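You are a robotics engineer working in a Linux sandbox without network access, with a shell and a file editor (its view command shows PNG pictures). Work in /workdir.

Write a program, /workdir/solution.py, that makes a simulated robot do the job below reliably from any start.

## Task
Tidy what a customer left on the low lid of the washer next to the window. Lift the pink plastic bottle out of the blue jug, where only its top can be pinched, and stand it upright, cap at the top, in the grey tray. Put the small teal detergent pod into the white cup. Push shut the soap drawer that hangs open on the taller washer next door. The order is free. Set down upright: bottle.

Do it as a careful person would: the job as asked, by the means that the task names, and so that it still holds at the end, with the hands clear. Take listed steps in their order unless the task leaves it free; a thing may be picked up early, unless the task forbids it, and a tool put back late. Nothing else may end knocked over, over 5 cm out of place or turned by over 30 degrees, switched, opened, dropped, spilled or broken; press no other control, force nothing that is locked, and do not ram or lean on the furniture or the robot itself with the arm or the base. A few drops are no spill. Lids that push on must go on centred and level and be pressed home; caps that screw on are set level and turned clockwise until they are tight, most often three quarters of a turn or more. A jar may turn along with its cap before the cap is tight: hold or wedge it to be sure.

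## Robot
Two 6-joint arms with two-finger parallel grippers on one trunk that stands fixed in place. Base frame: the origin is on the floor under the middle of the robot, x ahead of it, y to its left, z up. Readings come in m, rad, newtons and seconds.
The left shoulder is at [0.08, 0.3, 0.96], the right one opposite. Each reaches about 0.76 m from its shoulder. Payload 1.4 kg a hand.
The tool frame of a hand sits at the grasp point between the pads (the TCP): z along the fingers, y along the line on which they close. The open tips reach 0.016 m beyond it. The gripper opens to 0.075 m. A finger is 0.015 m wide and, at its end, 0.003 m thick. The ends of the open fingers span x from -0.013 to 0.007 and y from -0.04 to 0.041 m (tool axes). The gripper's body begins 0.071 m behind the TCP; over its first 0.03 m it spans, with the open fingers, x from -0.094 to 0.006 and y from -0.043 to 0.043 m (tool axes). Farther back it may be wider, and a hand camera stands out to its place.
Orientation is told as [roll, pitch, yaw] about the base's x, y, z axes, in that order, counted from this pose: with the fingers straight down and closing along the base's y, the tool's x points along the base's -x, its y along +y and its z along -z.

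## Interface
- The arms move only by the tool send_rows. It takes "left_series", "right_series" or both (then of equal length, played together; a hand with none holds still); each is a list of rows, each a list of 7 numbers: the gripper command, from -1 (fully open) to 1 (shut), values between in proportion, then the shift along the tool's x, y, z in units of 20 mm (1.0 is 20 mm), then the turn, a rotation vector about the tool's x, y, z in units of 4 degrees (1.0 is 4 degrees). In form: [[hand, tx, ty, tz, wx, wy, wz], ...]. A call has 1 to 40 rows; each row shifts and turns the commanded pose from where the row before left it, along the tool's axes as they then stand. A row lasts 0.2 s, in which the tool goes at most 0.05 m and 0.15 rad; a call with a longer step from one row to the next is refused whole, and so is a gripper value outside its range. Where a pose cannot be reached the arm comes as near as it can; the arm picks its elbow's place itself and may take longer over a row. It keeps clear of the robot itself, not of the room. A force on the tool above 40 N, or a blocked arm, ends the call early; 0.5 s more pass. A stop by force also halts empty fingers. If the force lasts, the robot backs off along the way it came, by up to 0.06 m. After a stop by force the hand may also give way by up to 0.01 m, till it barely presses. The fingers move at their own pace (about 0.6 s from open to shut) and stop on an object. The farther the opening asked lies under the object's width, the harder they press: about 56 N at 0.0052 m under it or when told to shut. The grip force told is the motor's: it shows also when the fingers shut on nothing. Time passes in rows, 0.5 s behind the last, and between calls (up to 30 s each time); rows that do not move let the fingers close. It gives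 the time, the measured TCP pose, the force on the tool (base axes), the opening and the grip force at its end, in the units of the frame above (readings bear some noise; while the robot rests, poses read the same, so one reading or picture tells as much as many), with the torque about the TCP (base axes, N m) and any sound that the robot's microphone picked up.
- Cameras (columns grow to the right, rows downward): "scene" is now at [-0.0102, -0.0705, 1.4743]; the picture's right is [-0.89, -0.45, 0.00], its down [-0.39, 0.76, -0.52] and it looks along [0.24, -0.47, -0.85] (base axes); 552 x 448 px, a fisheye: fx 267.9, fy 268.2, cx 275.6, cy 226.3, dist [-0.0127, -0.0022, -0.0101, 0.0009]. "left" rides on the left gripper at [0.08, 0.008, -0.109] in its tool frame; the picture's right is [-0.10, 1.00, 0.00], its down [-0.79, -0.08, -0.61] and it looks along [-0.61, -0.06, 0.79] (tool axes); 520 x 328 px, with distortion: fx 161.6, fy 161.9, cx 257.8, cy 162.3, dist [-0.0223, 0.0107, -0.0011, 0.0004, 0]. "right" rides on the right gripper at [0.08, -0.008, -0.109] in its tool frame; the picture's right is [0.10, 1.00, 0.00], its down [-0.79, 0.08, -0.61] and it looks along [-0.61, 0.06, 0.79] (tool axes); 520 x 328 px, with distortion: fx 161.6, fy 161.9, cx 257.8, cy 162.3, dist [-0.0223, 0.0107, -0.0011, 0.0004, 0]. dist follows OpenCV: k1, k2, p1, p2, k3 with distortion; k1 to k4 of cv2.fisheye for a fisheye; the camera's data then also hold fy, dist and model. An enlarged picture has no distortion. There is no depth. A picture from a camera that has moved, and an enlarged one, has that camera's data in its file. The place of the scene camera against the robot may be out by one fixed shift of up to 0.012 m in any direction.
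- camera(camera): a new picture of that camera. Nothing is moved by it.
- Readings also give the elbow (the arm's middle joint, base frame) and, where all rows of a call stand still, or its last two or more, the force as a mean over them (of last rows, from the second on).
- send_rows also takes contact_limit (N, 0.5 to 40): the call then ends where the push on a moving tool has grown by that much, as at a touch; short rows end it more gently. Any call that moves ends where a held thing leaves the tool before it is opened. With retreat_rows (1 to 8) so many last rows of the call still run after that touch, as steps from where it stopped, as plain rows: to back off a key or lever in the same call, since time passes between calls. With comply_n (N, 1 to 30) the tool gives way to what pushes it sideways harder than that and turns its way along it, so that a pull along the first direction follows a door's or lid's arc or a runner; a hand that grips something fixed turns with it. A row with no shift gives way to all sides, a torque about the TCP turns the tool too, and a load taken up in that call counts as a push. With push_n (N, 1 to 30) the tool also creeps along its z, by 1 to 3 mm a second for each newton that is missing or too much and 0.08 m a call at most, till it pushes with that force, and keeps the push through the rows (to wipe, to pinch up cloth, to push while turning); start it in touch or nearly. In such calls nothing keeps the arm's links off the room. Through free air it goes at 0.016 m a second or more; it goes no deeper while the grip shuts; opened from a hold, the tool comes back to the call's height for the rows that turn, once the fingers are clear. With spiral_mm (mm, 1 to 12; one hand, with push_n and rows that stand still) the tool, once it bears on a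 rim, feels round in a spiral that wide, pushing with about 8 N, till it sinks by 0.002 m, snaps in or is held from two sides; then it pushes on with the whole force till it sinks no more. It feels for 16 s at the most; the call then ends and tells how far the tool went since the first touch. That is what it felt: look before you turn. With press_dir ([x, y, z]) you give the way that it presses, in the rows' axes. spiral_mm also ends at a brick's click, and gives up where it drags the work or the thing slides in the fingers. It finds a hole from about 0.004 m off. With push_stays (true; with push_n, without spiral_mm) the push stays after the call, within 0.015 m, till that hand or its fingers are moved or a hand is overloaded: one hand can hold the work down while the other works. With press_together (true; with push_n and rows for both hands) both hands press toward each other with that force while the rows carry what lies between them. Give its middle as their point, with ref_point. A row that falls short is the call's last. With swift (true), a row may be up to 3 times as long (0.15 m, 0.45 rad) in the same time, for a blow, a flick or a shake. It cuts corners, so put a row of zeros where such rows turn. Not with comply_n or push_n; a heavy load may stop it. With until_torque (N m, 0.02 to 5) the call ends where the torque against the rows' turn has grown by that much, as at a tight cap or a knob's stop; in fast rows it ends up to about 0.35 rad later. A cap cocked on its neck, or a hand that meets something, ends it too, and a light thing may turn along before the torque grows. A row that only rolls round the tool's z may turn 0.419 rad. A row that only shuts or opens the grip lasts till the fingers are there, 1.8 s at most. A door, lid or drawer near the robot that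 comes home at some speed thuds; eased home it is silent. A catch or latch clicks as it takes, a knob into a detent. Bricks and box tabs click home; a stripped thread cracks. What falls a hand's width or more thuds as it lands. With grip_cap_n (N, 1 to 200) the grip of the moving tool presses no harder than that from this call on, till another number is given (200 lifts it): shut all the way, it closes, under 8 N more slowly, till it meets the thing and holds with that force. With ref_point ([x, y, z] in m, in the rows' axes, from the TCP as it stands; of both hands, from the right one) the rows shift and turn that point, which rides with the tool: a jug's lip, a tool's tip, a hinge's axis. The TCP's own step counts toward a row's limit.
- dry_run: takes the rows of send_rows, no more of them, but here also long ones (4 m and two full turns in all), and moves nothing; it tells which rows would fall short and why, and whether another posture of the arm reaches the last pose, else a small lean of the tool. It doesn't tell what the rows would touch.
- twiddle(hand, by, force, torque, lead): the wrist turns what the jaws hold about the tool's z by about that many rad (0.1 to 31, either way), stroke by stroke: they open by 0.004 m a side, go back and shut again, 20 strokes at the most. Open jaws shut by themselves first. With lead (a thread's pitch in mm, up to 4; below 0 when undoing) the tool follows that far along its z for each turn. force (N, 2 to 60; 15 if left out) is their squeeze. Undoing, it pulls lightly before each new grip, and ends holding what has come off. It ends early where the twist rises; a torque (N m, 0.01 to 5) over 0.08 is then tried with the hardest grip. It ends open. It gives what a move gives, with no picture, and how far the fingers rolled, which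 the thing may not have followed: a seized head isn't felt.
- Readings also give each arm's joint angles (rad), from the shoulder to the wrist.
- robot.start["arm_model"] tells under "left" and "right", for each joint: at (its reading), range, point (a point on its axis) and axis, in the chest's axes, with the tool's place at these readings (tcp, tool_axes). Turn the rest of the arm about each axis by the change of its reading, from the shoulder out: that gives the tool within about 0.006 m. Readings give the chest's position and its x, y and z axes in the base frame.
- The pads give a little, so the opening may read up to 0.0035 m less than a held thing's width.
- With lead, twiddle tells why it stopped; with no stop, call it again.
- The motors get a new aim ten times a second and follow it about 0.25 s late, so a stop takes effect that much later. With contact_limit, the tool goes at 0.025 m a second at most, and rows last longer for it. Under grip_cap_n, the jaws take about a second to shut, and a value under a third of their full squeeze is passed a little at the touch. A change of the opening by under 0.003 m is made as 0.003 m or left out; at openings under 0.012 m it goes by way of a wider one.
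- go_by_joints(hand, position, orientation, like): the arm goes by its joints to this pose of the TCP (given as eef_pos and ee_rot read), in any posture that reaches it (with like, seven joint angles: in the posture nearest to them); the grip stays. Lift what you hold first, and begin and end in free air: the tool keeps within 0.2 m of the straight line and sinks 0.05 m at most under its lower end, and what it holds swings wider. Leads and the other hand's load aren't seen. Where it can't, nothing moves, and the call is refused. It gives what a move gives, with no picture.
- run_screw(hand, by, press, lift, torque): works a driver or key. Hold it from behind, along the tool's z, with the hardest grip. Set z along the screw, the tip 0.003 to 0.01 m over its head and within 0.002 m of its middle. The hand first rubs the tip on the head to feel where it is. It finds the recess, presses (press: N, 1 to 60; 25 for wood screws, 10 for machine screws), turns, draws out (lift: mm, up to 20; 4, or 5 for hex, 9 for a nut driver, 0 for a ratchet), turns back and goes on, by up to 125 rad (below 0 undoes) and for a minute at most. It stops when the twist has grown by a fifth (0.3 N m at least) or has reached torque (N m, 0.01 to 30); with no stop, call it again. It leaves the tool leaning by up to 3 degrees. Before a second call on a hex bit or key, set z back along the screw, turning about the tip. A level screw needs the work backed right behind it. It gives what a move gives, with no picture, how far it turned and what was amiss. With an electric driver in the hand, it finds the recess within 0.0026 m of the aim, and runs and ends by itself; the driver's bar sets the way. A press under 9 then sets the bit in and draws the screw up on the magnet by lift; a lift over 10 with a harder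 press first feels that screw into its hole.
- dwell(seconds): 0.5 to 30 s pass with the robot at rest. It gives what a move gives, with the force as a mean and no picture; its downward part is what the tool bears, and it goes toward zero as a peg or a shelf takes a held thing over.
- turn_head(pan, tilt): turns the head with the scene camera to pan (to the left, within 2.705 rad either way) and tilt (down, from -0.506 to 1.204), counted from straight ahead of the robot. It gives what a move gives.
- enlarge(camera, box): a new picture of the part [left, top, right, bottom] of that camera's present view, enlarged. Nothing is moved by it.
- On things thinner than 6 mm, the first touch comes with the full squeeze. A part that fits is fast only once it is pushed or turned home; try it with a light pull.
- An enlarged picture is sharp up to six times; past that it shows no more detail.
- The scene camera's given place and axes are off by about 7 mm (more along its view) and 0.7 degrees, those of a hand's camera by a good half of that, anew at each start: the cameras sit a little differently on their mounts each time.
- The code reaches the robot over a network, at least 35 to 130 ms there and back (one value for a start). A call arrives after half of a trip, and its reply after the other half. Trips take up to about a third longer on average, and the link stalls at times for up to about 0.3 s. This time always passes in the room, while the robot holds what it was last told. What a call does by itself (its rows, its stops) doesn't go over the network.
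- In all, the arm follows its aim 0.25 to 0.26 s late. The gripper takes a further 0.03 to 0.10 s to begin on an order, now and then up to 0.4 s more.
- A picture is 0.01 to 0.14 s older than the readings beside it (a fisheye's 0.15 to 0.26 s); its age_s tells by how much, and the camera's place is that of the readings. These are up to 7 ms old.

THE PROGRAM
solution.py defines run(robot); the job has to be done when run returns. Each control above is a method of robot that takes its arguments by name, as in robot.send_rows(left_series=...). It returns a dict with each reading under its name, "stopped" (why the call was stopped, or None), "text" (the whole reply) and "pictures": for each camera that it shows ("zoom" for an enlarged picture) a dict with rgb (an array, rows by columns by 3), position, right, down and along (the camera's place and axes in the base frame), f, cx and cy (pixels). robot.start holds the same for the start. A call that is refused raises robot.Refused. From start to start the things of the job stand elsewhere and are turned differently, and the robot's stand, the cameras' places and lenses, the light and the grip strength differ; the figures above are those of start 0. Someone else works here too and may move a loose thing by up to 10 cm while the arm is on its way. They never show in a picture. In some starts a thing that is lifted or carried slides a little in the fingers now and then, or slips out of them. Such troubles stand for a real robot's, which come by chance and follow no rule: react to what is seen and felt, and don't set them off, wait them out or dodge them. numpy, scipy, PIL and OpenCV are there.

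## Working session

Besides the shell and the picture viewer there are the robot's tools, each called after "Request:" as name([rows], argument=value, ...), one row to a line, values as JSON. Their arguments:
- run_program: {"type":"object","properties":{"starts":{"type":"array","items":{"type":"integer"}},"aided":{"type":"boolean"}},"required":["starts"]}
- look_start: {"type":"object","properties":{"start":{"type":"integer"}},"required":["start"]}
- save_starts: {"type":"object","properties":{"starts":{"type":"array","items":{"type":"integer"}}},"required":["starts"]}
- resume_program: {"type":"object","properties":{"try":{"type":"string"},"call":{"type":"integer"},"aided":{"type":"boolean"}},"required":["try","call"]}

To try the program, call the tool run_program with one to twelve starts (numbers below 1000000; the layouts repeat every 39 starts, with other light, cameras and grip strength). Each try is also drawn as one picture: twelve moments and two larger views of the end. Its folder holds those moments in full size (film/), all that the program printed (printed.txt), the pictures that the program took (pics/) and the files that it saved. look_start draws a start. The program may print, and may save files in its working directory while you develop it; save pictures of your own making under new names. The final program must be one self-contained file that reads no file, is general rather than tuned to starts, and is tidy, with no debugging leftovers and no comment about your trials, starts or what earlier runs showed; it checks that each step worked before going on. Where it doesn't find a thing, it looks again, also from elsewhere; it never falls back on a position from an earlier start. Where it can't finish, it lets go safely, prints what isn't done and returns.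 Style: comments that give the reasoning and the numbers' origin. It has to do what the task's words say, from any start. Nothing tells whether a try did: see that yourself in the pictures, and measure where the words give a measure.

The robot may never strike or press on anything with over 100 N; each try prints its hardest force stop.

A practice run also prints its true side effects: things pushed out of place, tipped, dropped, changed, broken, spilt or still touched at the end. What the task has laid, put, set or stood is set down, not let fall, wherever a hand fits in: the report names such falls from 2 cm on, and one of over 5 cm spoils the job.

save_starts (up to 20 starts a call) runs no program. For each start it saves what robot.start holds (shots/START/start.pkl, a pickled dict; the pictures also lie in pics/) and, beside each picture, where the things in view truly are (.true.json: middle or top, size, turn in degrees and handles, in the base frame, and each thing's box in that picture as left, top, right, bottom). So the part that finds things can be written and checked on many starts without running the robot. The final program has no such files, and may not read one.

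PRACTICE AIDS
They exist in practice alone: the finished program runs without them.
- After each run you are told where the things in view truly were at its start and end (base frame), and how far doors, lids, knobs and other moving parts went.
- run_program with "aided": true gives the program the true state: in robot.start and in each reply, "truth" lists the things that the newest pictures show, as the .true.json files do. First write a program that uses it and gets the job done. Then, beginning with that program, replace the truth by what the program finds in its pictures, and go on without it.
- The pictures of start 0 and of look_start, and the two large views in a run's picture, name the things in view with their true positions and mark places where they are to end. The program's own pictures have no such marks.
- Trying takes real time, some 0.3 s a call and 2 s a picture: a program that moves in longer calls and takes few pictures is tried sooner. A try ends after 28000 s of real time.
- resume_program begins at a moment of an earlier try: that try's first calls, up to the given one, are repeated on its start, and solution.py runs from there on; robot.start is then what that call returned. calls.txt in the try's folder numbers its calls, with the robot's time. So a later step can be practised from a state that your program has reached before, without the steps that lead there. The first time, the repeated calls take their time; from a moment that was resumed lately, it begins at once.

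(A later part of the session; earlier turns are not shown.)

```bash
cd /workdir/dev; cat src/f_job.py
```

```text
# ---------------------------------------------------------------------------------------------
# The job

LID_MIDDLE = np.array([0.12, 0.02, 0.96])
LOOSE_THINGS = ("jug", "tray", "bottle", "cup", "pod")  # the large first: they hide the small
STEPS = {"drawer": "push the drawer shut", "pod": "put the pod into the cup",
         "cup": "put the cup back in its place", "bottle": "stand the bottle in the tray"}
TRIES = 6


class Job:
    def __init__(self, robot):
        self.robot = robot
        self.things = {}  # where each thing is known to be; what a hand holds is not among them
        self.base = self.find_washers()
        self.arms = [Arm(robot, side, self.base, self.things) for side in ("left", "right")]
        self.head_place = self.base.point(robot.start["pictures"]["scene"]["position"])
        self.head_target = self.head_pose = None
        self.tool_views = {}  # the last view of each hand that has been put to work
        self.parked = set()
        self.lost = set()  # what has dropped out of sight beside a working hand before
        self.pod_in = None  # the "cup", or only its "mouth"
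        self.homes = {}  # where each thing was first taken from
        self.left, self.tried = [name for name in STEPS if name != "cup"], collections.Counter()

    # Looking

    def find_washers(self):
        base = locate_robot(self.robot.start["pictures"]["scene"])
        for pan in (-0.4, 0.3, -1.1, 1.0):
            if base is None:
                self.robot.turn_head(pan=pan, tilt=0.7)
                base = locate_robot(self.robot.camera(camera="scene")["pictures"]["scene"])
        if base is None:
            raise Trouble("the washers are not to be seen")
        return base

    def bodies(self):
        return [*self.things.values(), *(arm.held() for arm in self.arms if arm.load)]

    def head_look(self, target):
        """An enlarged, corrected head picture of what lies around a point."""
        if not np.array_equal(target, self.head_target):
            ray = (target - self.head_place) @ self.base.axes
            self.robot.turn_head(pan=float(bearing(ray)), tilt=float(np.arcsin(-unit(ray)[2])))
            self.head_target, self.head_pose = target, None
        # 130 pixels to each side are 28 degrees, which takes in the whole lid.
        whole = self.robot.start["pictures"]["scene"]
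        box = [int(whole[key]) + half for half in (-130, 130) for key in ("cx", "cy")]
        view = head_view(self.robot.enlarge(camera="scene", box=box)["pictures"]["zoom"], self.base)
        view.robot_depth = view.depth_map([cloud for arm in self.arms for cloud in arm.clouds()])
        # The head is only turned with the arms drawn in, when most of the landmarks show.
        if self.head_pose is None:
            if not align(view, [WASHERS], 0.015, 0.012):
                raise Trouble("the head doesn't make out the washers")
            self.head_pose = view.place, view.axes
        view.place, view.axes = self.head_pose
        return view

    def hand_view(self, arm, picture):
        """A hand's new picture, in its tool frame."""
        view = View(picture, *arm.read_pose)
        view.place, view.axes = np.zeros(3), np.eye(3)
        view.mount_place += arm.lens_shift
        return view

    def measure_lens(self, arm):
        """Each camera sits a few mm off its nominal place; the fingers' edges in its picture tell."""
        picture = self.robot.enlarge(camera=arm.side, box=[110, 100, 410, 290])["pictures"]["zoom"]
        view = self.hand_view(arm, picture)
        edges = [straight_edge(start, end, outward * np.sign(start[1]) * Y, [1, 1, 1], 6)
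                 for rim, outward in ((FINGER_TOP, -1), (FINGER_BOTTOM, 1))
                 for line in fingers(rim, arm.gap) for start, end in zip(line, line[1:])]
        edges = np.vstack(edges)
        shifts = grid(steps(0.009, 0.001), steps(0.009, 0.001), steps(0.012, 0.003)) @ view.mount_axes.T
        scores = edge_score(view, edges - np.pad(shifts, ((0, 0), (0, 9)))[:, None], 2, view.image)
        view.place = shifts[(scores.mean(1) - 0.01 * dot(shifts, shifts) / 0.004 ** 2).argmax()]
        fit([view], [Body("fingers", edges=edges)], {view: [0.002] * 3 + [0] * 3}, (4, 3, 2))
        arm.lens_shift = arm.lens_shift + view.place

    def look(self, arm, shift=0.005, swing=0.015, target=None):
        """Corrects what is known of a hand's pose, above all against its target, by its camera.

        Gives the view, or None if it shows too little that is known.
        """
        view = self.hand_view(arm, self.robot.camera(camera=arm.side)["pictures"][arm.side])
        view.robot_depth = view.depth_map(arm.hand_clouds())
        self.tool_views[arm] = copy.copy(view)
        if arm.carries("bottle"):
            self.check_hold(arm, view)
        if arm.load:
            view.robot_depth = view.depth_map(arm.load.clouds())
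        view.place, view.axes = arm.pose()
        # All things serve as landmarks; the head knows better than a far hand where they stand.
        standing = [copy.copy(body) for body in self.things.values()]
        if not align(view, [WASHERS, *standing], shift, swing):
            return None
        spreads = {body: resting_spread(body.name, 0.0005 if body.name == target else 0.002)
                   for body in standing}
        fit([view], [WASHERS, *standing], {view: np.repeat([shift, swing], 3), **spreads}, (4, 3, 3))
        arm.correct(view.place, view.axes)
        return view

    def check_hold(self, arm, view):
        """Finds how the bottle hangs in the fingers: it can slide on their faces and swing."""
        trials = []
        for slide, swing in grid([0, 0.004, 0.008], steps(0.16, 0.08)):
            bottle = copy.copy(arm.load)
            guess = np.r_[-slide * bottle.axes[:, 2], swing * Y]
            bottle.nudge(guess)
            fit([view], [bottle], {bottle: [0.004, 0.001, 0.004, 0.01, 0.08, 0.01]}, (8, 5, 3), moved=guess)
            trials.append((agreement(view, bottle, [])[1], bottle))
        found, bottle = max(trials, key=lambda trial: trial[0])
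        if found > max(agreement(view, arm.load, [])[1] + 0.1, 0.6):
            arm.load = bottle

    def watch_bottle(self, arm, view):
        """Corrects a hand's pose by where the head sees its bottle; raised, it sees no landmarks."""
        bottle = arm.held()
        fit([view], [bottle], {bottle: np.repeat([0.006, 0.025], 3)}, (10, 8, 5, 3, 3), self.bodies())
        shown, found = agreement(view, bottle, self.bodies())
        if shown > 0.4 and found > 0.6:
            axes = bottle.axes @ arm.load.axes.T
            arm.correct(bottle.place - axes @ arm.load.place, axes)

    def review(self, view, names=LOOSE_THINGS, enough=0.78, slack=0.0):
        """Checks things against a picture, and seeks those that are unknown or not in their place.

        One stays put if enough of its outline shows, or it is found within slack of that line of sight.
        """
        for name in names:
            if name == "pod" and name in self.missing() and "cup" in self.things:
                self.look_into_cup(view)
            known = self.things.get(name)
            if not known and name not in self.missing():
                continue
            shown, found = agreement(view, known, self.bodies()) if known else (1, 0)
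            if shown < 0.25 or found > enough:
                continue
            body = (search_bottle(view, self.bodies()) if name == "bottle"
                    else search(view, name, self.bodies()))
            if body and agreement(view, body, self.bodies())[1] > found + 0.1:
                if not known or norm(
                        np.cross(body.place - known.place, unit(known.place - view.eye))) > slack:
                    self.things[name] = body
            elif known and not body and shown > 0.5:
                # Chance edges may match much of a small outline, so there the colour has a say.
                if found < GONE or (name in ("cup", "pod")
                                    and likeness_of(view, known, self.bodies()) < 0.6 * FOUND[name]):
                    del self.things[name]

    def look_into_cup(self, view):
        """Deep in the cup the pod shows at the near rim; hanging in the mouth, it fills most of that."""
        middle, rim = (through_mouth(view, self.things["cup"], "pod", self.bodies(), nearer)
                       for nearer in (0, 0.3))
        if rim > 0.015:
            self.pod_in = "mouth" if middle > 0.45 else "cup"

    def survey(self):
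        view = self.head_look(LID_MIDDLE)
        for arm in self.arms:
            if arm.carries("bottle"):
                self.watch_bottle(arm, view)
        self.review(view)

    def missing(self):
        known = [body.name for body in self.bodies()] + ["pod"] * bool(self.pod_in)
        return [name for name in LOOSE_THINGS if name not in known]

    def look_from(self, arm, plan):
        """Looks with a hand's camera from where the path that plan() gives begins."""
        self.call_up(arm)
        path = plan()
        if path.places is None:
            return None
        arm.travel(path.places[0], path.axes[0])
        return self.look(arm, 0.008, 0.025)

    def look_down(self, cloud):
        """Looks at these points from above, with the camera of the nearest hand that is free to."""
        arm = min(self.arms, key=lambda arm: (arm.carries("bottle"), norm(cloud - arm.pivot)))
        view = self.look_from(arm, lambda: plan_vantage(arm, self.tool_views[arm], cloud))
        if view:
            self.review(view, enough=0.6)

    def seek_drawer(self, view):
        self.things.pop("drawer", None)
        drawer = view and search_drawer(view)
        if drawer:
            self.things["drawer"] = drawer

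    def look_over_cup(self):
        self.look_down(self.things["cup"].point(round_solid((0.045, 0), (0.045, CUP_HEIGHT))[::6]))

    def scout(self):
        """Looks behind the things and into the cup; the head then sees what the parked arm hid."""
        if "drawer" not in self.things and not self.carrier():
            arm = self.fittest(plan_push)
            self.seek_drawer(self.look_from(arm, lambda: plan_push(arm)))
        for y in (-0.21, 0.0, 0.21):
            if self.missing():
                self.look_down(grid(np.linspace(0, 0.25, 4), y + steps(0.11, 0.11), [LID, LID + 0.06]))
                self.survey()
        if "pod" in self.missing() and "cup" in self.things:
            self.look_over_cup()

    def take_stock(self):
        """Looks at everything with the arms out of the way; gives the steps that are left."""
        self.park_both()
        if not self.drawer_is_shut():
            self.seek_drawer(self.head_look(DRAWER_SHUT + [0, 0.04, 0.12]))
        self.survey()
        self.scout()
        done = {"drawer": self.drawer_is_shut(), "pod": self.pod_in == "cup",
                "cup": self.cup_is_home(), "bottle": self.bottle_is_in_tray()}
        return [name for name in done if not done[name]]

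    def need(self, *names):
        missing = [name for name in names if name not in self.things]
        if missing:
            raise Trouble("not found: " + ", ".join(missing))

    # Moving

    def park(self, arm):
        """Draws the arm in, turned so that it hides as little as may be from the head."""
        if arm.side in self.parked:
            return
        way = bearing(self.base.axes[:, 0]) + arm.sign * np.arange(0, 2.1, 0.25)
        places, axes = arm.drawn_in(way)
        if arm.carries("bottle"):
            places, axes = upright_pose(arm.load, places + 0.1 * heading(way), way)
        postures = arm.solve(places, axes)[0]
        sights = np.vstack([grid([0, 0.15], np.linspace(-0.33, 0.33, 8), [LID]),
                            grid([-0.14, 0], [0.36, 0.48, 0.6], [0.75, 0.9])])
        rays = unit(sights - self.head_place)
        parts = np.concatenate([arm.chain(postures)[2], places[:, None]], 1) - self.head_place
        passing = norm(np.cross(parts[:, :, None], rays)).min(1)
        hidden = ramp(-passing, -0.14, -0.06).mean(1)
        cramped = ramp(-arm.clearance(postures), -0.06, 0)
        best = np.argmin(hidden + cramped + 0.005 * np.arange(len(way)))
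        arm.travel(places[best], axes[best])
        self.parked.add(arm.side)

    def park_both(self):
        for arm in self.arms:
            self.back_out(arm)
            self.park(arm)

    def call_up(self, arm):
        """Parks the other arm; at its first use, measures this one's errors well clear of all."""
        self.park(self.other(arm))
        self.parked.discard(arm.side)
        if not arm.measured:
            way = arm.way_to(LID_MIDDLE)
            far = np.clip((-0.13 - arm.pivot[0]) / np.cos(way), 0.28, 0.5)
            arm.grip(FULL_OPEN)
            arm.travel(arm.pivot + far * heading(way) + 0.1 * Z, hand_axes(way, 0.75))
            self.measure_lens(arm)
            # Unmeasured, a hand may be off by 6 degrees and, with the head's error, by 3 cm.
            if not self.look(arm, 0.015, 0.05):
                raise Trouble(f"the {arm.side} hand doesn't make out the washers")
            arm.measured = True

    def confirm(self, arm, target, after_travel=False):
        """Makes sure of the hand's pose and of what is around it; tells if anything was moved."""
        known = dict(self.things)
        if after_travel or arm.carries("bottle"):
            self.survey()
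        view = self.look(arm, *((0.008, 0.025) if after_travel else (0.003, 0.01)), target)
        if view is None and target and not arm.carries("bottle"):
            raise Trouble(f"the {arm.side} hand doesn't make out what is before it")
        if view and target != "drawer":
            # Seen from low down against the window, glare and shadow shift an outline by up to 6 mm.
            self.review(view, [name for name in LOOSE_THINGS if name in known], 0.55, 0.008)
        # A bystander that goes missing is worth a new search once; after that it is the hand's shadow.
        lost = known.keys() - self.things.keys()
        self.things.update({name: known[name] for name in lost & self.lost - {target}})
        self.lost |= lost
        self.need(*known)
        return any(norm(self.things[name].place - body.place) > 0.006
                   for name, body in known.items())

    def close_in(self, arm, target, plan):
        """Takes the hand along the path that plan() gives, up to just short of its goal.

        Gives the path from the goal on. The target is a thing's name, or None for a bare place.
        """
        looked = False
        for _ in range(6):
            path = plan()
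            if path.places is None:
                raise Trouble(f"the {arm.side} arm has no way to the {target or 'lid'}")
            if not looked or not arm.is_near(path.places[0], path.axes[0]):
                arm.travel(path.places[0], path.axes[0], 0.1 if arm.load else 0.15)
                self.confirm(arm, target, after_travel=True)
                looked = True
                continue
            arm.way_out = path.places[0], path.axes[0]
            kept_to = self.keeping_to(arm, target, path)
            for index in (GOAL - 2, GOAL - 1):
                arm.glide(*kept_to()[index])
                if self.confirm(arm, target):
                    self.back_out(arm)
                    break
            else:
                return kept_to()[GOAL:]
        raise Trouble(f"the {arm.side} arm finds no steady way to the {target or 'lid'}")

    def keeping_to(self, arm, target, path):
        """A function that gives a path's poses as later looks place the target and the load."""
        place, load = self.things.get(target, WASHERS).place, arm.load or WASHERS

        def poses():
            aim, now = self.things.get(target, WASHERS), arm.load or WASHERS
            axes = path.axes @ load.axes @ now.axes.T
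            return list(zip(path.places + aim.place - place + path.axes @ load.place - axes @ now.place,
                            axes))
        return poses

    def back_out(self, arm):
        pose, arm.way_out = arm.way_out, None
        if pose:
            arm.glide(*pose, within=0.01)

    def take(self, arm, name, plan):
        """Pinches a thing by the path that plan() gives, and lifts it along the rest of that."""
        pinch = PINCHES[name]
        self.call_up(arm)
        arm.grip(pinch.opening)
        way_on = self.close_in(arm, name, plan)
        arm.glide(*way_on[0])
        arm.grip(pinch.shut, pinch.force)
        arm.tighten(2.5)
        if not arm.holds() or arm.gap > pinch.widest:
            arm.grip(pinch.opening)
            raise Trouble(f"the fingers got no proper hold of the {name}")
        self.homes.setdefault(name, self.things[name].place)
        arm.note_held(self.things.pop(name))
        arm.way_out = way_on[-1]
        for pose in way_on[1:]:
            arm.glide(*pose, within=0.003)
        arm.way_out = None

    def release(self, arm, way_on):
        """Lets go and draws the hand back; gives the thing as it was let go."""
        body, arm.load = arm.held(), None
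        arm.grip(PINCHES[body.name].opening)
        arm.way_out = way_on[-1]
        arm.glide(*way_on[2], 0.04, 0.004)
        self.back_out(arm)
        return body

    def stand(self, arm, target, spots):
        """Stands what the hand carries upright on the best of the places that spots() gives."""
        self.set_down(arm, self.close_in(arm, target, lambda: plan_lowering(arm, *spots())))

    def set_down(self, arm, way_on):
        """Aimed a little too low and with no lead, the soft arm sinks till the floor bears the weight."""
        place, axes = way_on[0]
        arm.follow([arm.solve(place - 0.005 * Z, axes)[0]], 0.025)
        self.look(arm, 0.003, 0.01)
        body = self.release(arm, way_on)
        self.things[body.name] = Body(body.name, [*body.place[:2], floor_under(body.place, self.bodies())])

    def hand_over(self, arm):
        """Sets what a hand holds on a free place of the lid, in reach of the other arm."""
        self.stand(arm, None, lambda: free_spots(self.things, self.other(arm)))

    def let_go(self, arm):
        """Gives a thing up: lowers it onto the freest place of the lid, with no need of a look."""
        path = plan_upright(arm, arm.load, *free_spots(self.things, arm), TRAY_HEIGHT)
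        if path.places is None:
            raise Trouble(f"there is no safe place for the {arm.load.name}")
        self.parked.discard(arm.side)
        arm.travel(path.places[-1], path.axes[-1], 0.1)
        self.set_down(arm, list(zip(path.places, path.axes))[GOAL::-1])

    def carrier(self):
        return next((arm for arm in self.arms if arm.load), None)

    def nearest(self, place):
        return min(self.arms, key=lambda arm: norm(place - arm.pivot))

    def fittest(self, plan):
        return max(self.arms, key=lambda arm: plan(arm).worth)

    def other(self, arm):
        return self.arms[1 - self.arms.index(arm)]

    # The three steps

    def drawer_is_shut(self):
        return "drawer" in self.things and self.things["drawer"].place[0] > DRAWER_SHUT[0] - 0.003

    def shut_drawer(self):
        self.need("drawer")
        arm = self.fittest(plan_push)
        self.call_up(arm)
        arm.grip(0, 20)
        home, axes = self.close_in(arm, "drawer", lambda: plan_push(arm))[-1]
        arm.glide(home - 0.012 * X, axes, 0.04, 0.005)
        # The last bit goes slowly, till the catch has clicked or the washer stops the drawer.
        for force in (15, 24, 32):
            arm.command([arm.leading(arm.solve(home + OVERSHOOT * X, axes)[0])], 0.01, contact_limit=force)
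            if "click" in arm.heard:
                break
        arm.way_out = home - 0.07 * X, axes
        self.back_out(arm)
        # Whether it is shut is for the head to say; till then it is taken to be a little open.
        self.things["drawer"].place = DRAWER_SHUT - 0.01 * X

    def make_way(self, arm, room):
        """Draws the pod out or sets the cup aside, if its pinch then has more than this room."""
        pod, cup = self.things["pod"], self.things["cup"]

        def room_with(moved):
            then = arm.supposing(**{moved.name: moved})
            after = min(plan_pod_grasp(then, then.things["pod"]).room, plan_pod_release(then).room, 0.015)
            if after <= room:
                return after
            return min(after, plan_pod_drag(arm, moved.place).room if moved.name == "pod"
                       else plan_lift(arm, "cup", moved.place[None], np.ones(1)).worth)

        best = None
        for moved in other_places(arm, pod) + other_places(arm, cup):
            gained = room_with(moved)
            if gained > room + 0.002:
                room, best = gained, moved
        if best and best.name == "pod":
            self.drag_pod(arm, best.place)
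        elif best:
            self.move_cup(best.place)
        return best is not None

    def cup_is_home(self):
        if "cup" not in self.homes:
            return True
        return "cup" in self.things and norm(self.things["cup"].place - self.homes["cup"]) < 0.03

    def move_cup(self, place):
        def spots():
            return free_spots(arm.supposing(cup=None).things, arm, place)

        arm = self.carrier() or self.nearest(place)
        if not arm.load:
            self.need("cup")
            self.take(arm, "cup", lambda: plan_lift(arm, "cup", *spots()))
        self.call_up(arm)
        self.stand(arm, None, spots)

    def drag_pod(self, arm, place):
        self.call_up(arm)
        arm.grip(0, 20)
        way_on = self.close_in(arm, "pod", lambda: plan_pod_drag(arm, place))
        del self.things["pod"]
        arm.way_out = way_on[-1]
        for pose in way_on[:-1]:
            arm.glide(*pose, 0.04, 0.003)
        self.back_out(arm)
        arm.grip(PINCHES["pod"].opening)

    def fetch_pod(self):
        self.need("pod")
        grasps = {arm: plan_pod_grasp(arm, self.things["pod"]) for arm in self.arms}
        arm = max(self.arms, key=lambda arm: (min(grasps[arm].worth, plan_pod_release(arm).worth),
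                                              arm is self.nearest(self.things["pod"].place)))
        if grasps[arm].room > 0.008 or not self.make_way(arm, grasps[arm].room):
            self.take(arm, "pod", lambda: plan_pod_grasp(arm, self.things["pod"]))

    def press_pod_in(self):
        arm = self.fittest(plan_pod_press)
        self.call_up(arm)
        arm.grip(0, 20)
        place, axes = self.close_in(arm, "cup", lambda: plan_pod_press(arm))[0]
        self.pod_in = None
        arm.glide(place, axes, within=0.005)
        self.back_out(arm)
        arm.grip(PINCHES["pod"].opening)

    def put_pod_in_cup(self):
        self.need("cup")
        if self.pod_in == "mouth":
            self.press_pod_in()
        else:
            if not self.carrier():
                self.fetch_pod()
            arm = self.carrier()
            if not arm:
                return
            self.call_up(arm)
            if plan_pod_release(arm).places is None:
                self.hand_over(arm)
                return
            way_on = self.close_in(arm, "cup", lambda: plan_pod_release(arm))
            arm.glide(*way_on[0])
            self.release(arm, way_on)
        self.look_over_cup()

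    def bottle_is_in_tray(self):
        if "bottle" not in self.things or "tray" not in self.things:
            return False
        local = (self.things["bottle"].place - self.things["tray"].place) @ self.things["tray"].axes
        return np.all(np.abs(local[:2]) < TRAY_HALF - BOTTLE_RADIUS + 0.008)

    def fetch_bottle(self):
        """Lifts the bottle; tells whether it is to be set down for the other arm."""
        self.need("bottle")
        options = [(arm, lambda: tray_spots(self.things)) for arm in self.arms]
        worths = [plan_lift(arm, "bottle", *spots()).worth for arm, spots in options]
        # Where no arm reaches both the bottle and the tray well, one sets it down for the other.
        if max(worths) < 0.008:
            options += [(arm, lambda taker=self.other(arm): free_spots(self.things, taker))
                        for arm in self.arms]
            worths += [plan_lift(arm, "bottle", *spots()).worth - 0.012 for arm, spots in options[2:]]
        arm, spots = options[np.argmax(worths)]
        self.take(arm, "bottle", lambda: plan_lift(arm, "bottle", *spots()))
        self.confirm(arm, None)
        return np.argmax(worths) >= len(self.arms)

    def move_bottle(self):
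        self.need("tray")
        relay = not self.carrier() and self.fetch_bottle()
        arm = self.carrier()
        self.call_up(arm)
        if relay or plan_lowering(arm, *tray_spots(self.things)).places is None:
            self.hand_over(arm)
        else:
            self.stand(arm, "tray", lambda: tray_spots(self.things))

    def advance(self):
        """Takes stock and does one step; tells whether there was one left to try."""
        self.left = self.take_stock()
        names = [name for name in self.left if self.tried[name] < TRIES]
        if "pod" in names and "cup" in names:
            names.remove("cup")
        arm = self.carrier()
        if arm and arm.load.name not in names:
            self.let_go(arm)
        elif names:
            # A step that has failed waits its turn: another may clear its way.
            name = arm.load.name if arm else min(names, key=self.tried.__getitem__)
            self.tried[name] += 1
            {"drawer": self.shut_drawer, "pod": self.put_pod_in_cup,
             "cup": lambda: self.move_cup(self.homes["cup"]), "bottle": self.move_bottle}[name]()
        return bool(arm or names)

    def work(self):
        for arm in self.arms:
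            arm.glide(*arm.drawn_in(arm.way_to(arm.pose()[0])), 0.15, 0.02)
        for _ in range(len(STEPS) * TRIES + 3):
            try:
                if not self.advance():
                    break
            except (Trouble, self.robot.Refused) as trouble:
                print(f"Looking again: {trouble}.")
        self.park_both()
        if self.carrier():
            self.let_go(self.carrier())
            self.park_both()


def run(robot):
    job = None
    try:
        job = Job(robot)
        job.work()
    except (Trouble, robot.Refused) as trouble:
        print(f"Giving up: {trouble}.")
    left = job.left if job else STEPS.keys() - {"cup"}
    print("Not done: " + "; ".join(STEPS[name] for name in left) if left else "All done.")
```

```bash
cd /workdir/dev; sed -n 278,385p src/d_arm.py; cat ed.py; cat build.py; cat faults_off2.py; cat fake.py | head -120
```

```text
            worth = np.where(room > 0.003, np.minimum(hope[batch], room - penalty[batch]), -np.inf)
            if worth.max() > best.worth:
                k = worth.argmax()
                best = Path(worth[k], room[k], places[batch[k]], axes[batch[k]])
        return best

    # Motion

    def send(self, rows, **options):
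        for first in range(0, len(rows), 40):
            reply = self.robot.send_rows(**{self.side + "_series": rows[first:first + 40]}, **options)
            self.read(reply)
            if reply["stopped"]:
                self.aim = self.posture  # a stop drops the command where the arm has got to
                return reply["stopped"]
        return None

    def row(self, shift=(0, 0, 0), rotation=(0, 0, 0)):
        return [1 - 2 * self.width / FULL_OPEN, *(np.array(shift) / 0.02).tolist(),
                *(np.degrees(rotation) / 4).tolist()]

    def command(self, legs, speed, **options):
        """Leads the motors' aim along legs (arrays of postures), easing in and out of each.

        The speed is in m/s; a turn of 1 rad counts as 0.25 m. Gives why it was stopped, if it was.
        """
        aims = [self.aim]
        for leg in legs:
            leg = np.vstack([aims[-1], leg])
            fine = np.linspace(leg[:-1], leg[1:], 9, axis=1).reshape(-1, 6)
            places, axes, _ = self.chain(fine)
            turns = norm(turn_vector(np.swapaxes(axes[:-1], 1, 2) @ axes[1:]))
            lengths = np.maximum(norm(np.diff(places, axis=0)), 0.25 * turns)
            gone = np.r_[0, np.cumsum(lengths + 1e-9)]
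            time = np.linspace(0, 1, int(1.5 * gone[-1] / (0.2 * speed)) + 2)[1:]
            share = time * time * (3 - 2 * time)  # its top speed is 1.5 times the mean
            aims += list(np.column_stack([np.interp(share * gone[-1], gone, q) for q in fine.T]))
        places, axes, _ = self.chain(np.array(aims) - self.offsets)
        back = np.swapaxes(axes[:-1], 1, 2)
        rows = map(self.row, rotated(back, np.diff(places, axis=0)), turn_vector(back @ axes[1:]))
        self.aim = aims[-1]
        return self.send(list(rows), **options)

    def follow(self, legs, speed):
        stopped = self.command(legs, speed)
        self.keep_hold()
        # The robot takes the soft pod's yielding in the grip for its loss.
        if stopped and "left the tool" in stopped:
            stopped = self.command(legs, speed)
            self.keep_hold()
        if stopped:
            raise Trouble(f"the {self.side} arm was stopped: {stopped}")

    def leading(self, postures):
        """Aims for these postures with the lead that the soft joints need at present."""
        most = 0.25 if self.load else 0.08  # the full bottle weighs the hand down by some 4 cm
        aims = postures + np.clip(self.aim - self.posture, -most, most)
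        aims[..., 2] = np.maximum(aims[..., 2], self.least_bend)
        return aims

    def reach(self, place, axes):
        """The posture for a pose that has to be met; 4 mm of shortfall are let pass."""
        posture, possible = self.solve(place, axes)
        short = norm(self.pose(posture)[0] - place)
        if not np.all(possible | ((short > 1e-6) & (short < 0.004))):
            raise Trouble(f"the {self.side} arm doesn't reach")
        return posture

    def settle(self, posture, within):
        """Friction and weight leave the arm off its aim, so the aim is led on by what is missing."""
        goal_place, goal_axes = self.pose(posture)
        for _ in range(6):
            place, axes = self.pose()
            if (norm(place - goal_place) < within
                    and 0.08 * norm(turn_vector(axes.T @ goal_axes)) < within):
                return
            self.follow([self.leading(posture)], 0.1)

    def glide(self, place, axes, speed=0.06, within=0.0015):
        """Goes in a straight line to a pose."""
        here, here_axes = self.pose()
        share = np.linspace(0, 1, 6)[1:, None]
        rotation = turn(share * turn_vector(here_axes.T @ axes))
        path = self.solve(here + share * (place - here), here_axes @ rotation)[0]
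        goal = self.reach(place, axes)
        self.follow([self.leading(path)], speed)
        self.settle(goal, within)

    def detours(self, posture):
        """A posture, and others near it that are drawn back and raised."""
        place, axes = self.pose(posture)
        out = heading(self.way_to(place))
        back, up, tilt = grid([0, 0.04, 0.1, 0.2], [0, 0.04, 0.09, 0.16], [0, 1.6]).T[:, 2:, None]
        # Tilting with the rise, as if about the shoulder, keeps a far hand in reach.
        others, possible = self.solve(place - back * out + up * Z,
                                      turn(up * tilt * np.cross(out, Z)) @ axes)
        return np.vstack([posture, np.unique(others[possible], axis=0)])

    def leg_costs(self, starts, ends):
        """A leg costs its length in joint space, and much more where it comes near anything."""
        starts, ends = np.broadcast_arrays(starts, ends)
        room = self.clearance(np.linspace(starts, ends, 14, axis=-2))
        length = norm((ends - starts) * [0.6, 0.3, 0.2, 0.5, 0.3, 0.2])
        return length * (1 + 30 * (ramp(-room, -0.04, 0.04) ** 2).mean(-1) * 4), room.min(-1)

    def travel(self, place, axes, speed=0.15):
        """Goes to a pose around whatever is in the way."""
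        goal = self.reach(place, axes)
def sub(p,*pairs):
    p='/workdir/dev/'+p; s=open(p).read()
    for a,b in zip(pairs[::2],pairs[1::2]):
        if isinstance(a,tuple):
            i=s.index(a[0]); j=s.index(a[1],i) if a[1] else len(s); s=s[:i]+b+s[j:]
        else:
            assert a in s,a
            s=s.replace(a,b)
    open(p,'w').write(s)
import glob,sys
src=''.join(open(f).read() for f in sorted(glob.glob('/workdir/dev/src/*.py'))).rstrip()+'\n'
open('/workdir/dev/sol.py','w').write(src)
if 'dev' in sys.argv: open('/workdir/solution.py','w').write(src+"\n\nimport sys\nsys.path.insert(0,'/workdir/dev')\nimport hook\nrun=hook.wrap(globals())\n")
if 'final' in sys.argv: open('/workdir/solution.py','w').write(src)
"""dev only: injects faults to exercise the recovery code"""
import numpy as np,os
def install(G,patch,rec,log):
    n=int(os.getcwd().split('start')[-1]); Job,Arm=G['Job'],G['Arm']; st={'n':0}; Z=G['Z']
    def mk(f):
        def g(self,view):
            st['n']+=1; f(self,None if st['n']==1 else view)
        return g
    patch(Job,'seek_drawer',mk)
    if n==169:
        def mk(f):
            def g(self,arm,way_on):
                way_on=[(p+0.058*Z,a) for p,a in way_on]; arm.glide(*way_on[0]); log('FAULT drop',arm.held().place)
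                b=self.release(arm,way_on); self.things[b.name]=G['Body'](b.name,[*b.place[:2],.909])
            return g
        patch(Job,'set_down',mk)
import sys,time,pickle,io,contextlib,numpy as np,sol
from sol import *
from u3 import world
from kin import rot_of,DOWN
class Fake:
    Refused=RuntimeError
    def __init__(s,n):
        s.start=pickle.load(open(f'/workdir/shots/{n}/start.pkl','rb')); s.st={k:v for k,v in s.start.items() if k!='pictures'}; s.t=0; s.n=0; s.low=(1,''); s.job=None; s.tilt=0
    def send_rows(s,**k):
        h='left' if 'left_series' in k else 'right'; p=np.array(s.st[h+'_eef_pos']); R=rot_of(s.st[h+'_ee_rot']); rows=k[h+'_series']; assert 1<=len(rows)<=40
        arm=[a for a in s.job.arms if a.side==h][0]; caller=[f.name for f in __import__('traceback').extract_stack()]
        for r in rows:
            assert np.linalg.norm(r[1:4])*.02<=.05 and np.radians(4*np.linalg.norm(r[4:]))<=.15 and -1<=r[0]<=1,r
            p=p+R@r[1:4]*.02; R=R@turn(np.radians(4*np.array(r[4:])))
            if 'travel' in caller:
                q=arm.solve(arm.base.point(p),arm.base.axes@R,0)[0]; s.low=min(s.low,(float(arm.clearance(q)),h+' '+caller[caller.index('travel')-1]+(' '+arm.load.name if arm.load else '')))
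            if arm.load and arm.load.name=='bottle': s.tilt=max(s.tilt,np.degrees(np.arccos(min(1,(R@arm.load.axes)[2,2]))))
        w=(1-rows[-1][0])/2*.075
        if w<.051:
            w=0
            P=arm.base.point(p)
            for n,z,g in(('pod',.01,.028),('cup',.067,.058),('bottle',.19,.035)):
                b=s.job.things.get(n)
                if (b and np.linalg.norm(b.point(z*Z)-P)<.02) or (arm.load and arm.load.name==n): w=g
        s.st.update({h+'_eef_pos':p,h+'_ee_rot':Rotation.from_matrix(R@DOWN).as_euler('xyz'),h+'_grip_width':w,h+'_finger_force':3 if .02<w<.059 else 0}); s.t+=.2*len(rows)+.5; s.n+=1
        return dict(s.st,stopped=None,text='',heard='click')
    def camera(s,**k): pass
def trial(n):
    th,arms=world(n); r=Fake(n)
    th.setdefault('pod',Body('pod',[0.03,th['jug'].place[1]-0.09,LID]))
    class J(Job):
        def find_washers(s): return arms[0].base
        def survey(s): return None
        def head_look(s,*a): return None
        def review(s,*a,**k): return []
        def scout(s): pass
        def look(s,arm,*a,**k):
            v=View(r.start['pictures'][arm.side],r.start[arm.side+'_eef_pos'],rot_of(r.start[arm.side+'_ee_rot'])); v.place,v.axes=np.zeros(3),np.eye(3); v.robot_depth=v.depth_map(arm.hand_clouds()); s.tool_views[arm]=v; s.la=arm; return True
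        def look_down(s,spot):
            Job.look_down(s,spot); s.pod_in='cup'; spot=spot.mean(0)-0.04*Z; p,A=s.la.pose(); d=p+A@s.tool_views[s.la].mount_place-spot; print('slant %.0f h %.2f roll %.1f'%(np.degrees(np.arccos(unit(d)[2])),d[2],s.la.posture[5]))
        def measure_lens(s,arm): pass
        def release(s,arm,w):
            b=Job.release(s,arm,w)
            if b.name=='pod': print('podtilt %.0f'%np.degrees(np.arccos(b.axes[2,2])))
            if b.name=='pod' and b.place[2]<0.93: s.things['pod']=Body('pod',[*b.place[:2],LID],b.axes)
            return b
        def drag_pod(s,arm,p):
            print('drag',np.round(100*(p-s.things['pod'].place)[:2])); Job.drag_pod(s,arm,p); s.things['pod']=Body('pod',p)
        def move_cup(s,p):
            print('cup',np.round(100*(p-s.things['cup'].place)[:2]) if 'cup' in s.things else p); Job.move_cup(s,p)
    sol.Job.seek_drawer=lambda s,v:s.things.update(drawer=Body('drawer',DRAWER_SHUT) if s.things['drawer'].place[0]>-0.04 else s.things['drawer'])
    j=J(r); r.job=j; j.things.update(th); t=time.time(); o=io.StringIO()
    with contextlib.redirect_stdout(o):
        try: print(j.work())
        except SystemExit: pass
    return '%2d %3.0fs %3d calls cpu %2.0f low %.3f %-22s tilt %2.0f'%(n,r.t,r.n,time.time()-t,*r.low,r.tilt)+' '+o.getvalue().replace('\n','; ')
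if __name__=='__main__':
    from multiprocessing import Pool
    for l in Pool(2).imap(trial,[int(a) for a in sys.argv[1:]] or range(39)): print(l)
```

```bash
cd /workdir/dev; cat hook.py; cat u3.py | head -60; cat rep.sh; cat v3.py
```

```text
"""dev only: records calls, snapshots of looks and a text log"""
import zlib,pickle,copy,time,traceback,numpy as np
from truth import SH,frame
def body_d(b): return (b.name,b.place.copy(),b.axes.copy())
def view_d(v):
    d={k:copy.deepcopy(x) for k,x in v.__dict__.items() if k not in('image','robot_depth','edge_maps')}
    d['image']=v.image.astype(np.uint8); d['robot_depth']=zlib.compress(v.robot_depth.astype(np.float16).tobytes(),1); return d
class Rec:
    def __init__(s,robot,log): s._r=robot; s.start=robot.start; s.Refused=robot.Refused; s.calls=[]; s.log=log; s.T={}; s.note(robot.start); s.t=0; s.last=robot.start
    def note(s,r):
        for t in r.get('truth',[]) or []:
            n=SH.get(t['name'],t['name']); o=s.T.get(n); s.T[n]=t
            if o and n in('jug','cup','tray') and np.linalg.norm(np.subtract(o['centre'],t['centre']))>0.004: s.log('   TRUTH',n,np.round(1e3*np.subtract(t['centre'],o['centre'])),t.get('tilt'))
            if o and n in('pod','bottle') and abs(o['centre'][2]-t['centre'][2])<0.003 and t['centre'][2]<(0.92 if n=='pod' else 1.011) and np.linalg.norm(np.subtract(o['centre'],t['centre']))>0.008: s.log('   TRUTH',n,np.round(1e3*np.subtract(t['centre'],o['centre'])),t.get('tilt'))
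    def __getattr__(s,name):
        f=getattr(s._r,name)
        def call(**k):
            r=f(**k); s.calls.append((name,k,r)); s.note(r); s.t=r.get('time',s.t)
            if name in('send_rows','dwell'): s.last=r
            tx=r.get('text','')
            extra=[l for l in tx.split('\n') if l and 'joints allow' not in l and not l.split(':')[0].startswith(('left_','right_','time','chest','head pan','truth'))] if name in('send_rows','dwell') else []
            if extra: s.log('   text:',' | '.join(extra)[:400])
            return r
        return call
def wrap(G):
    def run(robot):
        np.set_printoptions(precision=4,suppress=True,linewidth=220)
        out=open('log.txt','w'); snaps=[]; st={}
        def log(*a): print('%3d %6.1f'%(len(rec.calls),rec.t),*a,file=out,flush=True)
        rec=Rec(robot,log); F=None
        try: F=frame(rec.T)
        except Exception: pass
        Job,Arm=G['Job'],G['Arm']; saved=[]
        def patch(C,n,mk):
            if hasattr(C,n): f=getattr(C,n); saved.append((C,n,f)); setattr(C,n,mk(f))
        def tw(n):
            if F and n in rec.T and 'centre' in rec.T[n]: return F[0].T@(np.array(rec.T[n]['centre'])-F[1])
        HALF=dict(jug=.065,cup=.0425,tray=.03,pod=.0095,bottle=.0995)
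        def report(job,view,tag):
            B=job.bodies(); o=[]
            for b in B+[G['WASHERS']]:
                sh,fo=G['agreement'](view,b,B); t=tw(b.name); e=''
                if t is not None and b.name in HALF: e=' e'+str(np.round(1e3*(b.point([0,0,HALF[b.name]])-t)).astype(int))
                if b.name=='drawer': e=' open %.0f'%(1e3*(G['DRAWER_SHUT'][0]-b.place[0]))
                if sh>0.02: o.append('%s %.0f/%.0f%s'%(b.name[:4],100*sh,100*fo,e))
            log('#%d'%len(snaps),tag,'; '.join(o))
            snaps.append(dict(tag=tag,view=view_d(view),bodies=[body_d(b) for b in B],held=[a.load.name for a in job.arms if a.load],T=copy.deepcopy(rec.T),F=F,call=len(rec.calls),pre=st.pop('pre',None)))
        def mk_hv(f):
            def g(self,arm,pic):
                v=f(self,arm,pic); st['view']=v; st['pre']=dict(place=arm.pose()[0],axes=arm.pose()[1],bodies=[body_d(b) for b in self.bodies()],gap=arm.gap,side=arm.side); return v
            return g
        def mk_look(f):
            def g(self,arm,*a,**k):
                p0,A0=arm.pose()
                try: return f(self,arm,*a,**k)
                finally:
                    log('look',arm.side,a,'%.2f'%getattr(G['align'],'last',0),'d',np.round(1e3*(arm.pose()[0]-p0),1),np.degrees(G['turn_vector'](A0.T@arm.pose()[1])).round(1),'off',np.degrees(arm.offsets).round(1),np.round(1e3*arm.shift).astype(int),*(['load',np.round(1e3*arm.load.hinge,1),np.degrees(np.arctan2(arm.load.axes[[2,1],2],-arm.load.axes[0,2])).round(1)] if arm.load else []))
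                    report(self,st['view'],arm.side)
            return g
        def mk_lens(f):
            def g(self,arm):
                f(self,arm); log('lens',arm.side,arm.lens_shift); snaps.append(dict(tag='lens',view=view_d(st['view']),bodies=[],gap=arm.gap,call=len(rec.calls)))
            return g
        def mk_head(f):
            def g(self,*a,**k):
                v=f(self,*a,**k); st['head']=v; st['pre']=dict(bodies=[body_d(b) for b in self.bodies()]); return v
            return g
        def mk_survey(f):
            def g(self,*a,**k):
                r=f(self,*a,**k); report(self,st['head'],'head'); return r
            return g
        def logged(n,fmt):
            f=G[n]
            def g(*a,**k):
                G['search'].last=None; r=f(*a,**k); (n=='through_mouth' and (a[2]=='jug' and r<0.2 or r!=r) or n=='search_bottle' and r) or log('  ',n,fmt(a,r)); return r
            G[n]=g; gsaved.append((n,f))
        gsaved=[]
        def sfmt(a,r):
            l=G['search'].last or getattr(gsaved[0][1],'last',None)
            return '%s %s %s'%(a[1] if isinstance(a[1],str) else '', 'ok' if r else 'NONE', l and '%.2f %s'%(l[0],l[1].place.round(3)))
        logged('search',sfmt); logged('search_bottle',sfmt); logged('through_mouth',lambda a,r:'%s %.2f slant %.0f'%(a[2],r,np.degrees(np.arccos(G['unit'](a[0].eye-a[1].place)[2]))))
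        logged('search_drawer',lambda a,r:r and ('open %.1f'%(1e3*(G['DRAWER_SHUT'][0]-r.place[0])),G['agreement'](a[0],r,[])))
        def mk_watch(f):
            def g(self,arm,view):
                p0,A0=arm.pose(); f(self,arm,view); log('   watch d',np.round(1e3*(arm.pose()[0]-p0),1),np.degrees(G['turn_vector'](A0.T@arm.pose()[1])).round(1),'tilt %.1f'%np.degrees(np.arccos(min(1,arm.held().axes[2,2]))),'true',rec.T['bottle'].get('tilt') if 'bottle' in rec.T else None)
            return g
        def mk_move(n):
            def mk(f):
                def g(self,*a,**k):
                    c=len(rec.calls); t=time.process_time()
                    try: return f(self,*a,**k)
                    finally:
                        p,A=self.pose(); lead=self.pose(self.aim)[0]-p
                        err=np.round(1e3*(p-a[0]),1) if n in('travel','glide') else ''
                        log(' ',n,self.side,'n%d'%(len(rec.calls)-c),'at',p.round(3),'p%.0f'%np.degrees(np.arccos(-A[2,2])),'b%.2f'%self.posture[2],'err',err,'lead',np.round(1e3*lead).astype(int),'F',np.round(rec.last[self.side+'_force']),'gap',self.gap,rec.last.get(self.side+'_finger_force'))
                return g
            return mk
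        patch(Job,'hand_view',mk_hv); patch(Job,'look',mk_look); patch(Job,'measure_lens',mk_lens); patch(Job,'head_look',mk_head)
        patch(Job,'survey',mk_survey); patch(Job,'watch_bottle',mk_watch)
        for n in('travel','glide','grip'): patch(Arm,n,mk_move(n))
        def mk_step(n):
            def mk(f):
                def g(self,*a,**k):
                    log('==',n)
                    try: return f(self,*a,**k)
                    except Exception as e: log('!!',repr(e)); raise
                return g
            return mk
        for n in('shut_drawer','put_pod_in_cup','move_bottle','hand_over','let_go','press_pod_in','stand','make_way','drag_pod','move_cup','look_down'): patch(Job,n,mk_step(n))
        import os; log(os.getcwd())
        if os.path.exists('/workdir/dev/faults.py'):
            import faults; faults.install(G,patch,rec,log)
        try: RUN(rec)
        except Exception: log(traceback.format_exc()); print(traceback.format_exc()[-600:])
        finally:
            for C,n,f in saved: setattr(C,n,f)
            for n,f in gsaved: G[n]=f
            pickle.dump(snaps,open('snaps.pkl','wb'))
            pickle.dump(dict(start={k:v for k,v in robot.start.items()},calls=[(n,k,{a:b for a,b in r.items() if a!='pictures'}) for n,k,r in rec.calls]),open('calls.pkl','wb'))
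    RUN=G['run']
    return run
import pickle,time,sys,numpy as np,sol
from sol import *
from truth import truth,frame
np.set_printoptions(precision=3,suppress=True,linewidth=200)
PODS={1:(0.329,-0.716,74.0),14:(0.679,-0.388,-145),30:(0.682,-0.469,26),31:(0.611,-0.359,-161)}
def world(s):
    T=truth(s); Rw,o=frame(T)
    class R: start=pickle.load(open(f'/workdir/shots/{s}/start.pkl','rb'))
    base=Body('base',-Rw.T@o,Rw.T); th={}
    for n in('jug','bottle','cup','tray','pod'):
        if n in T:
            p=Rw.T@(T[n]['centre']-o); p[2]=LID+(0.004 if n=='bottle' else 0)
            th[n]=Body(n,p,Rw.T@turn(np.radians(T[n].get('yaw',0))*Z))
    if s in PODS: th['pod']=Body('pod',base.point([*PODS[s][:2],LID]),base.axes@turn(np.radians(PODS[s][2])*Z))
    th.setdefault('jug',Body('jug',th['bottle'].place-0.004*Z)); th['drawer']=Body('drawer',DRAWER_SHUT-0.1*X)
    return th,[Arm(R,h,base,th) for h in('left','right')]
def desc(arm,p,k=4):
    if p.places is None: return '    --     '
    A=p.axes[k]; return '%2.0f/p%3.0f/s%3.0f'%(p.worth*1e3,np.degrees(np.arccos(-A[2,2])),np.degrees(bearing(np.cross(A[:,1],Z))-arm.way_to(p.places[k])))
if __name__=='__main__':
  for s in range(39):
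    th,(L,R)=world(s); t=time.time(); o=[f'{s:2d} push',desc(L,plan_push(L),0),desc(R,plan_push(R),0)]
    th['drawer'].place=DRAWER_SHUT.copy()
    if 'pod' in th: o+=['pod',desc(R,plan_pod_grasp(R))]; th.pop('pod')
    else: o+=['pod     ??     ']
    o+=['cup',desc(R,plan_pod_release(R,POD_PAD)),'bottle']
    best=-1
    for a in(L,R):
        p=plan_bottle(a,*tray_spots(th)); o+=[desc(a,p)]; best=max(best,p.worth)
        if p.places is not None: o+=['d%.0f'%(1e3*(th['bottle'].point(0.19*Z)-p.places[4])@p.axes[4][:,2])]
    if best<0.012:
        p=plan_bottle(R,*handover_spots(th,L)); o+=['relay',desc(R,p)]
    print(*o,'%.1fs'%(time.time()-t))
# short report of the newest runs: rep.sh prefix
for d in /workdir/runs/$1*; do echo "## $(basename $d): $(tr '\n' ' ' < $d/printed.txt | cut -c1-${2:-400})"; grep -E 'TRUTH|text:|Traceback|Error' $d/log.txt | grep -v 'changed by as much' | grep -v 'row 1 .*held thing left' | sed 's/  */ /g' | cut -c1-130 | head -${3:-8}; done
import pickle,sys,glob,numpy as np
from truth import SH,frame
for d in sorted(glob.glob('../runs/%s*'%sys.argv[1])):
    C=pickle.load(open(d+'/calls.pkl','rb'))['calls']; T={}; at={}; seq=[]; sb=[]
    for i,(n,k,r) in enumerate(C):
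        for t in r.get('truth') or []: T[SH.get(t['name'])]=t; at[SH.get(t['name'])]=i
        if n=='send_rows':
            h='left' if 'left_series' in k else 'right'; w=(1-k[h+'_series'][-1][0])/2*.075
            if 0.01<w<0.04: seq.append((r[h+'_grip_width'],r[h+'_finger_force']))
    s=np.array(seq or [(0,0)])
    print(d[8:],'pod-cup',np.round(1e3*np.subtract(T['pod']['centre'],T['cup']['centre'])),at['pod'],'/',len(C),'gap %.0f..%.0f F %.1f max %.1f min %.1f'%(1e3*s[0,0],1e3*s[:,0].min(),s[0,1],s[:,1].max(),s[:,1].min()))
```

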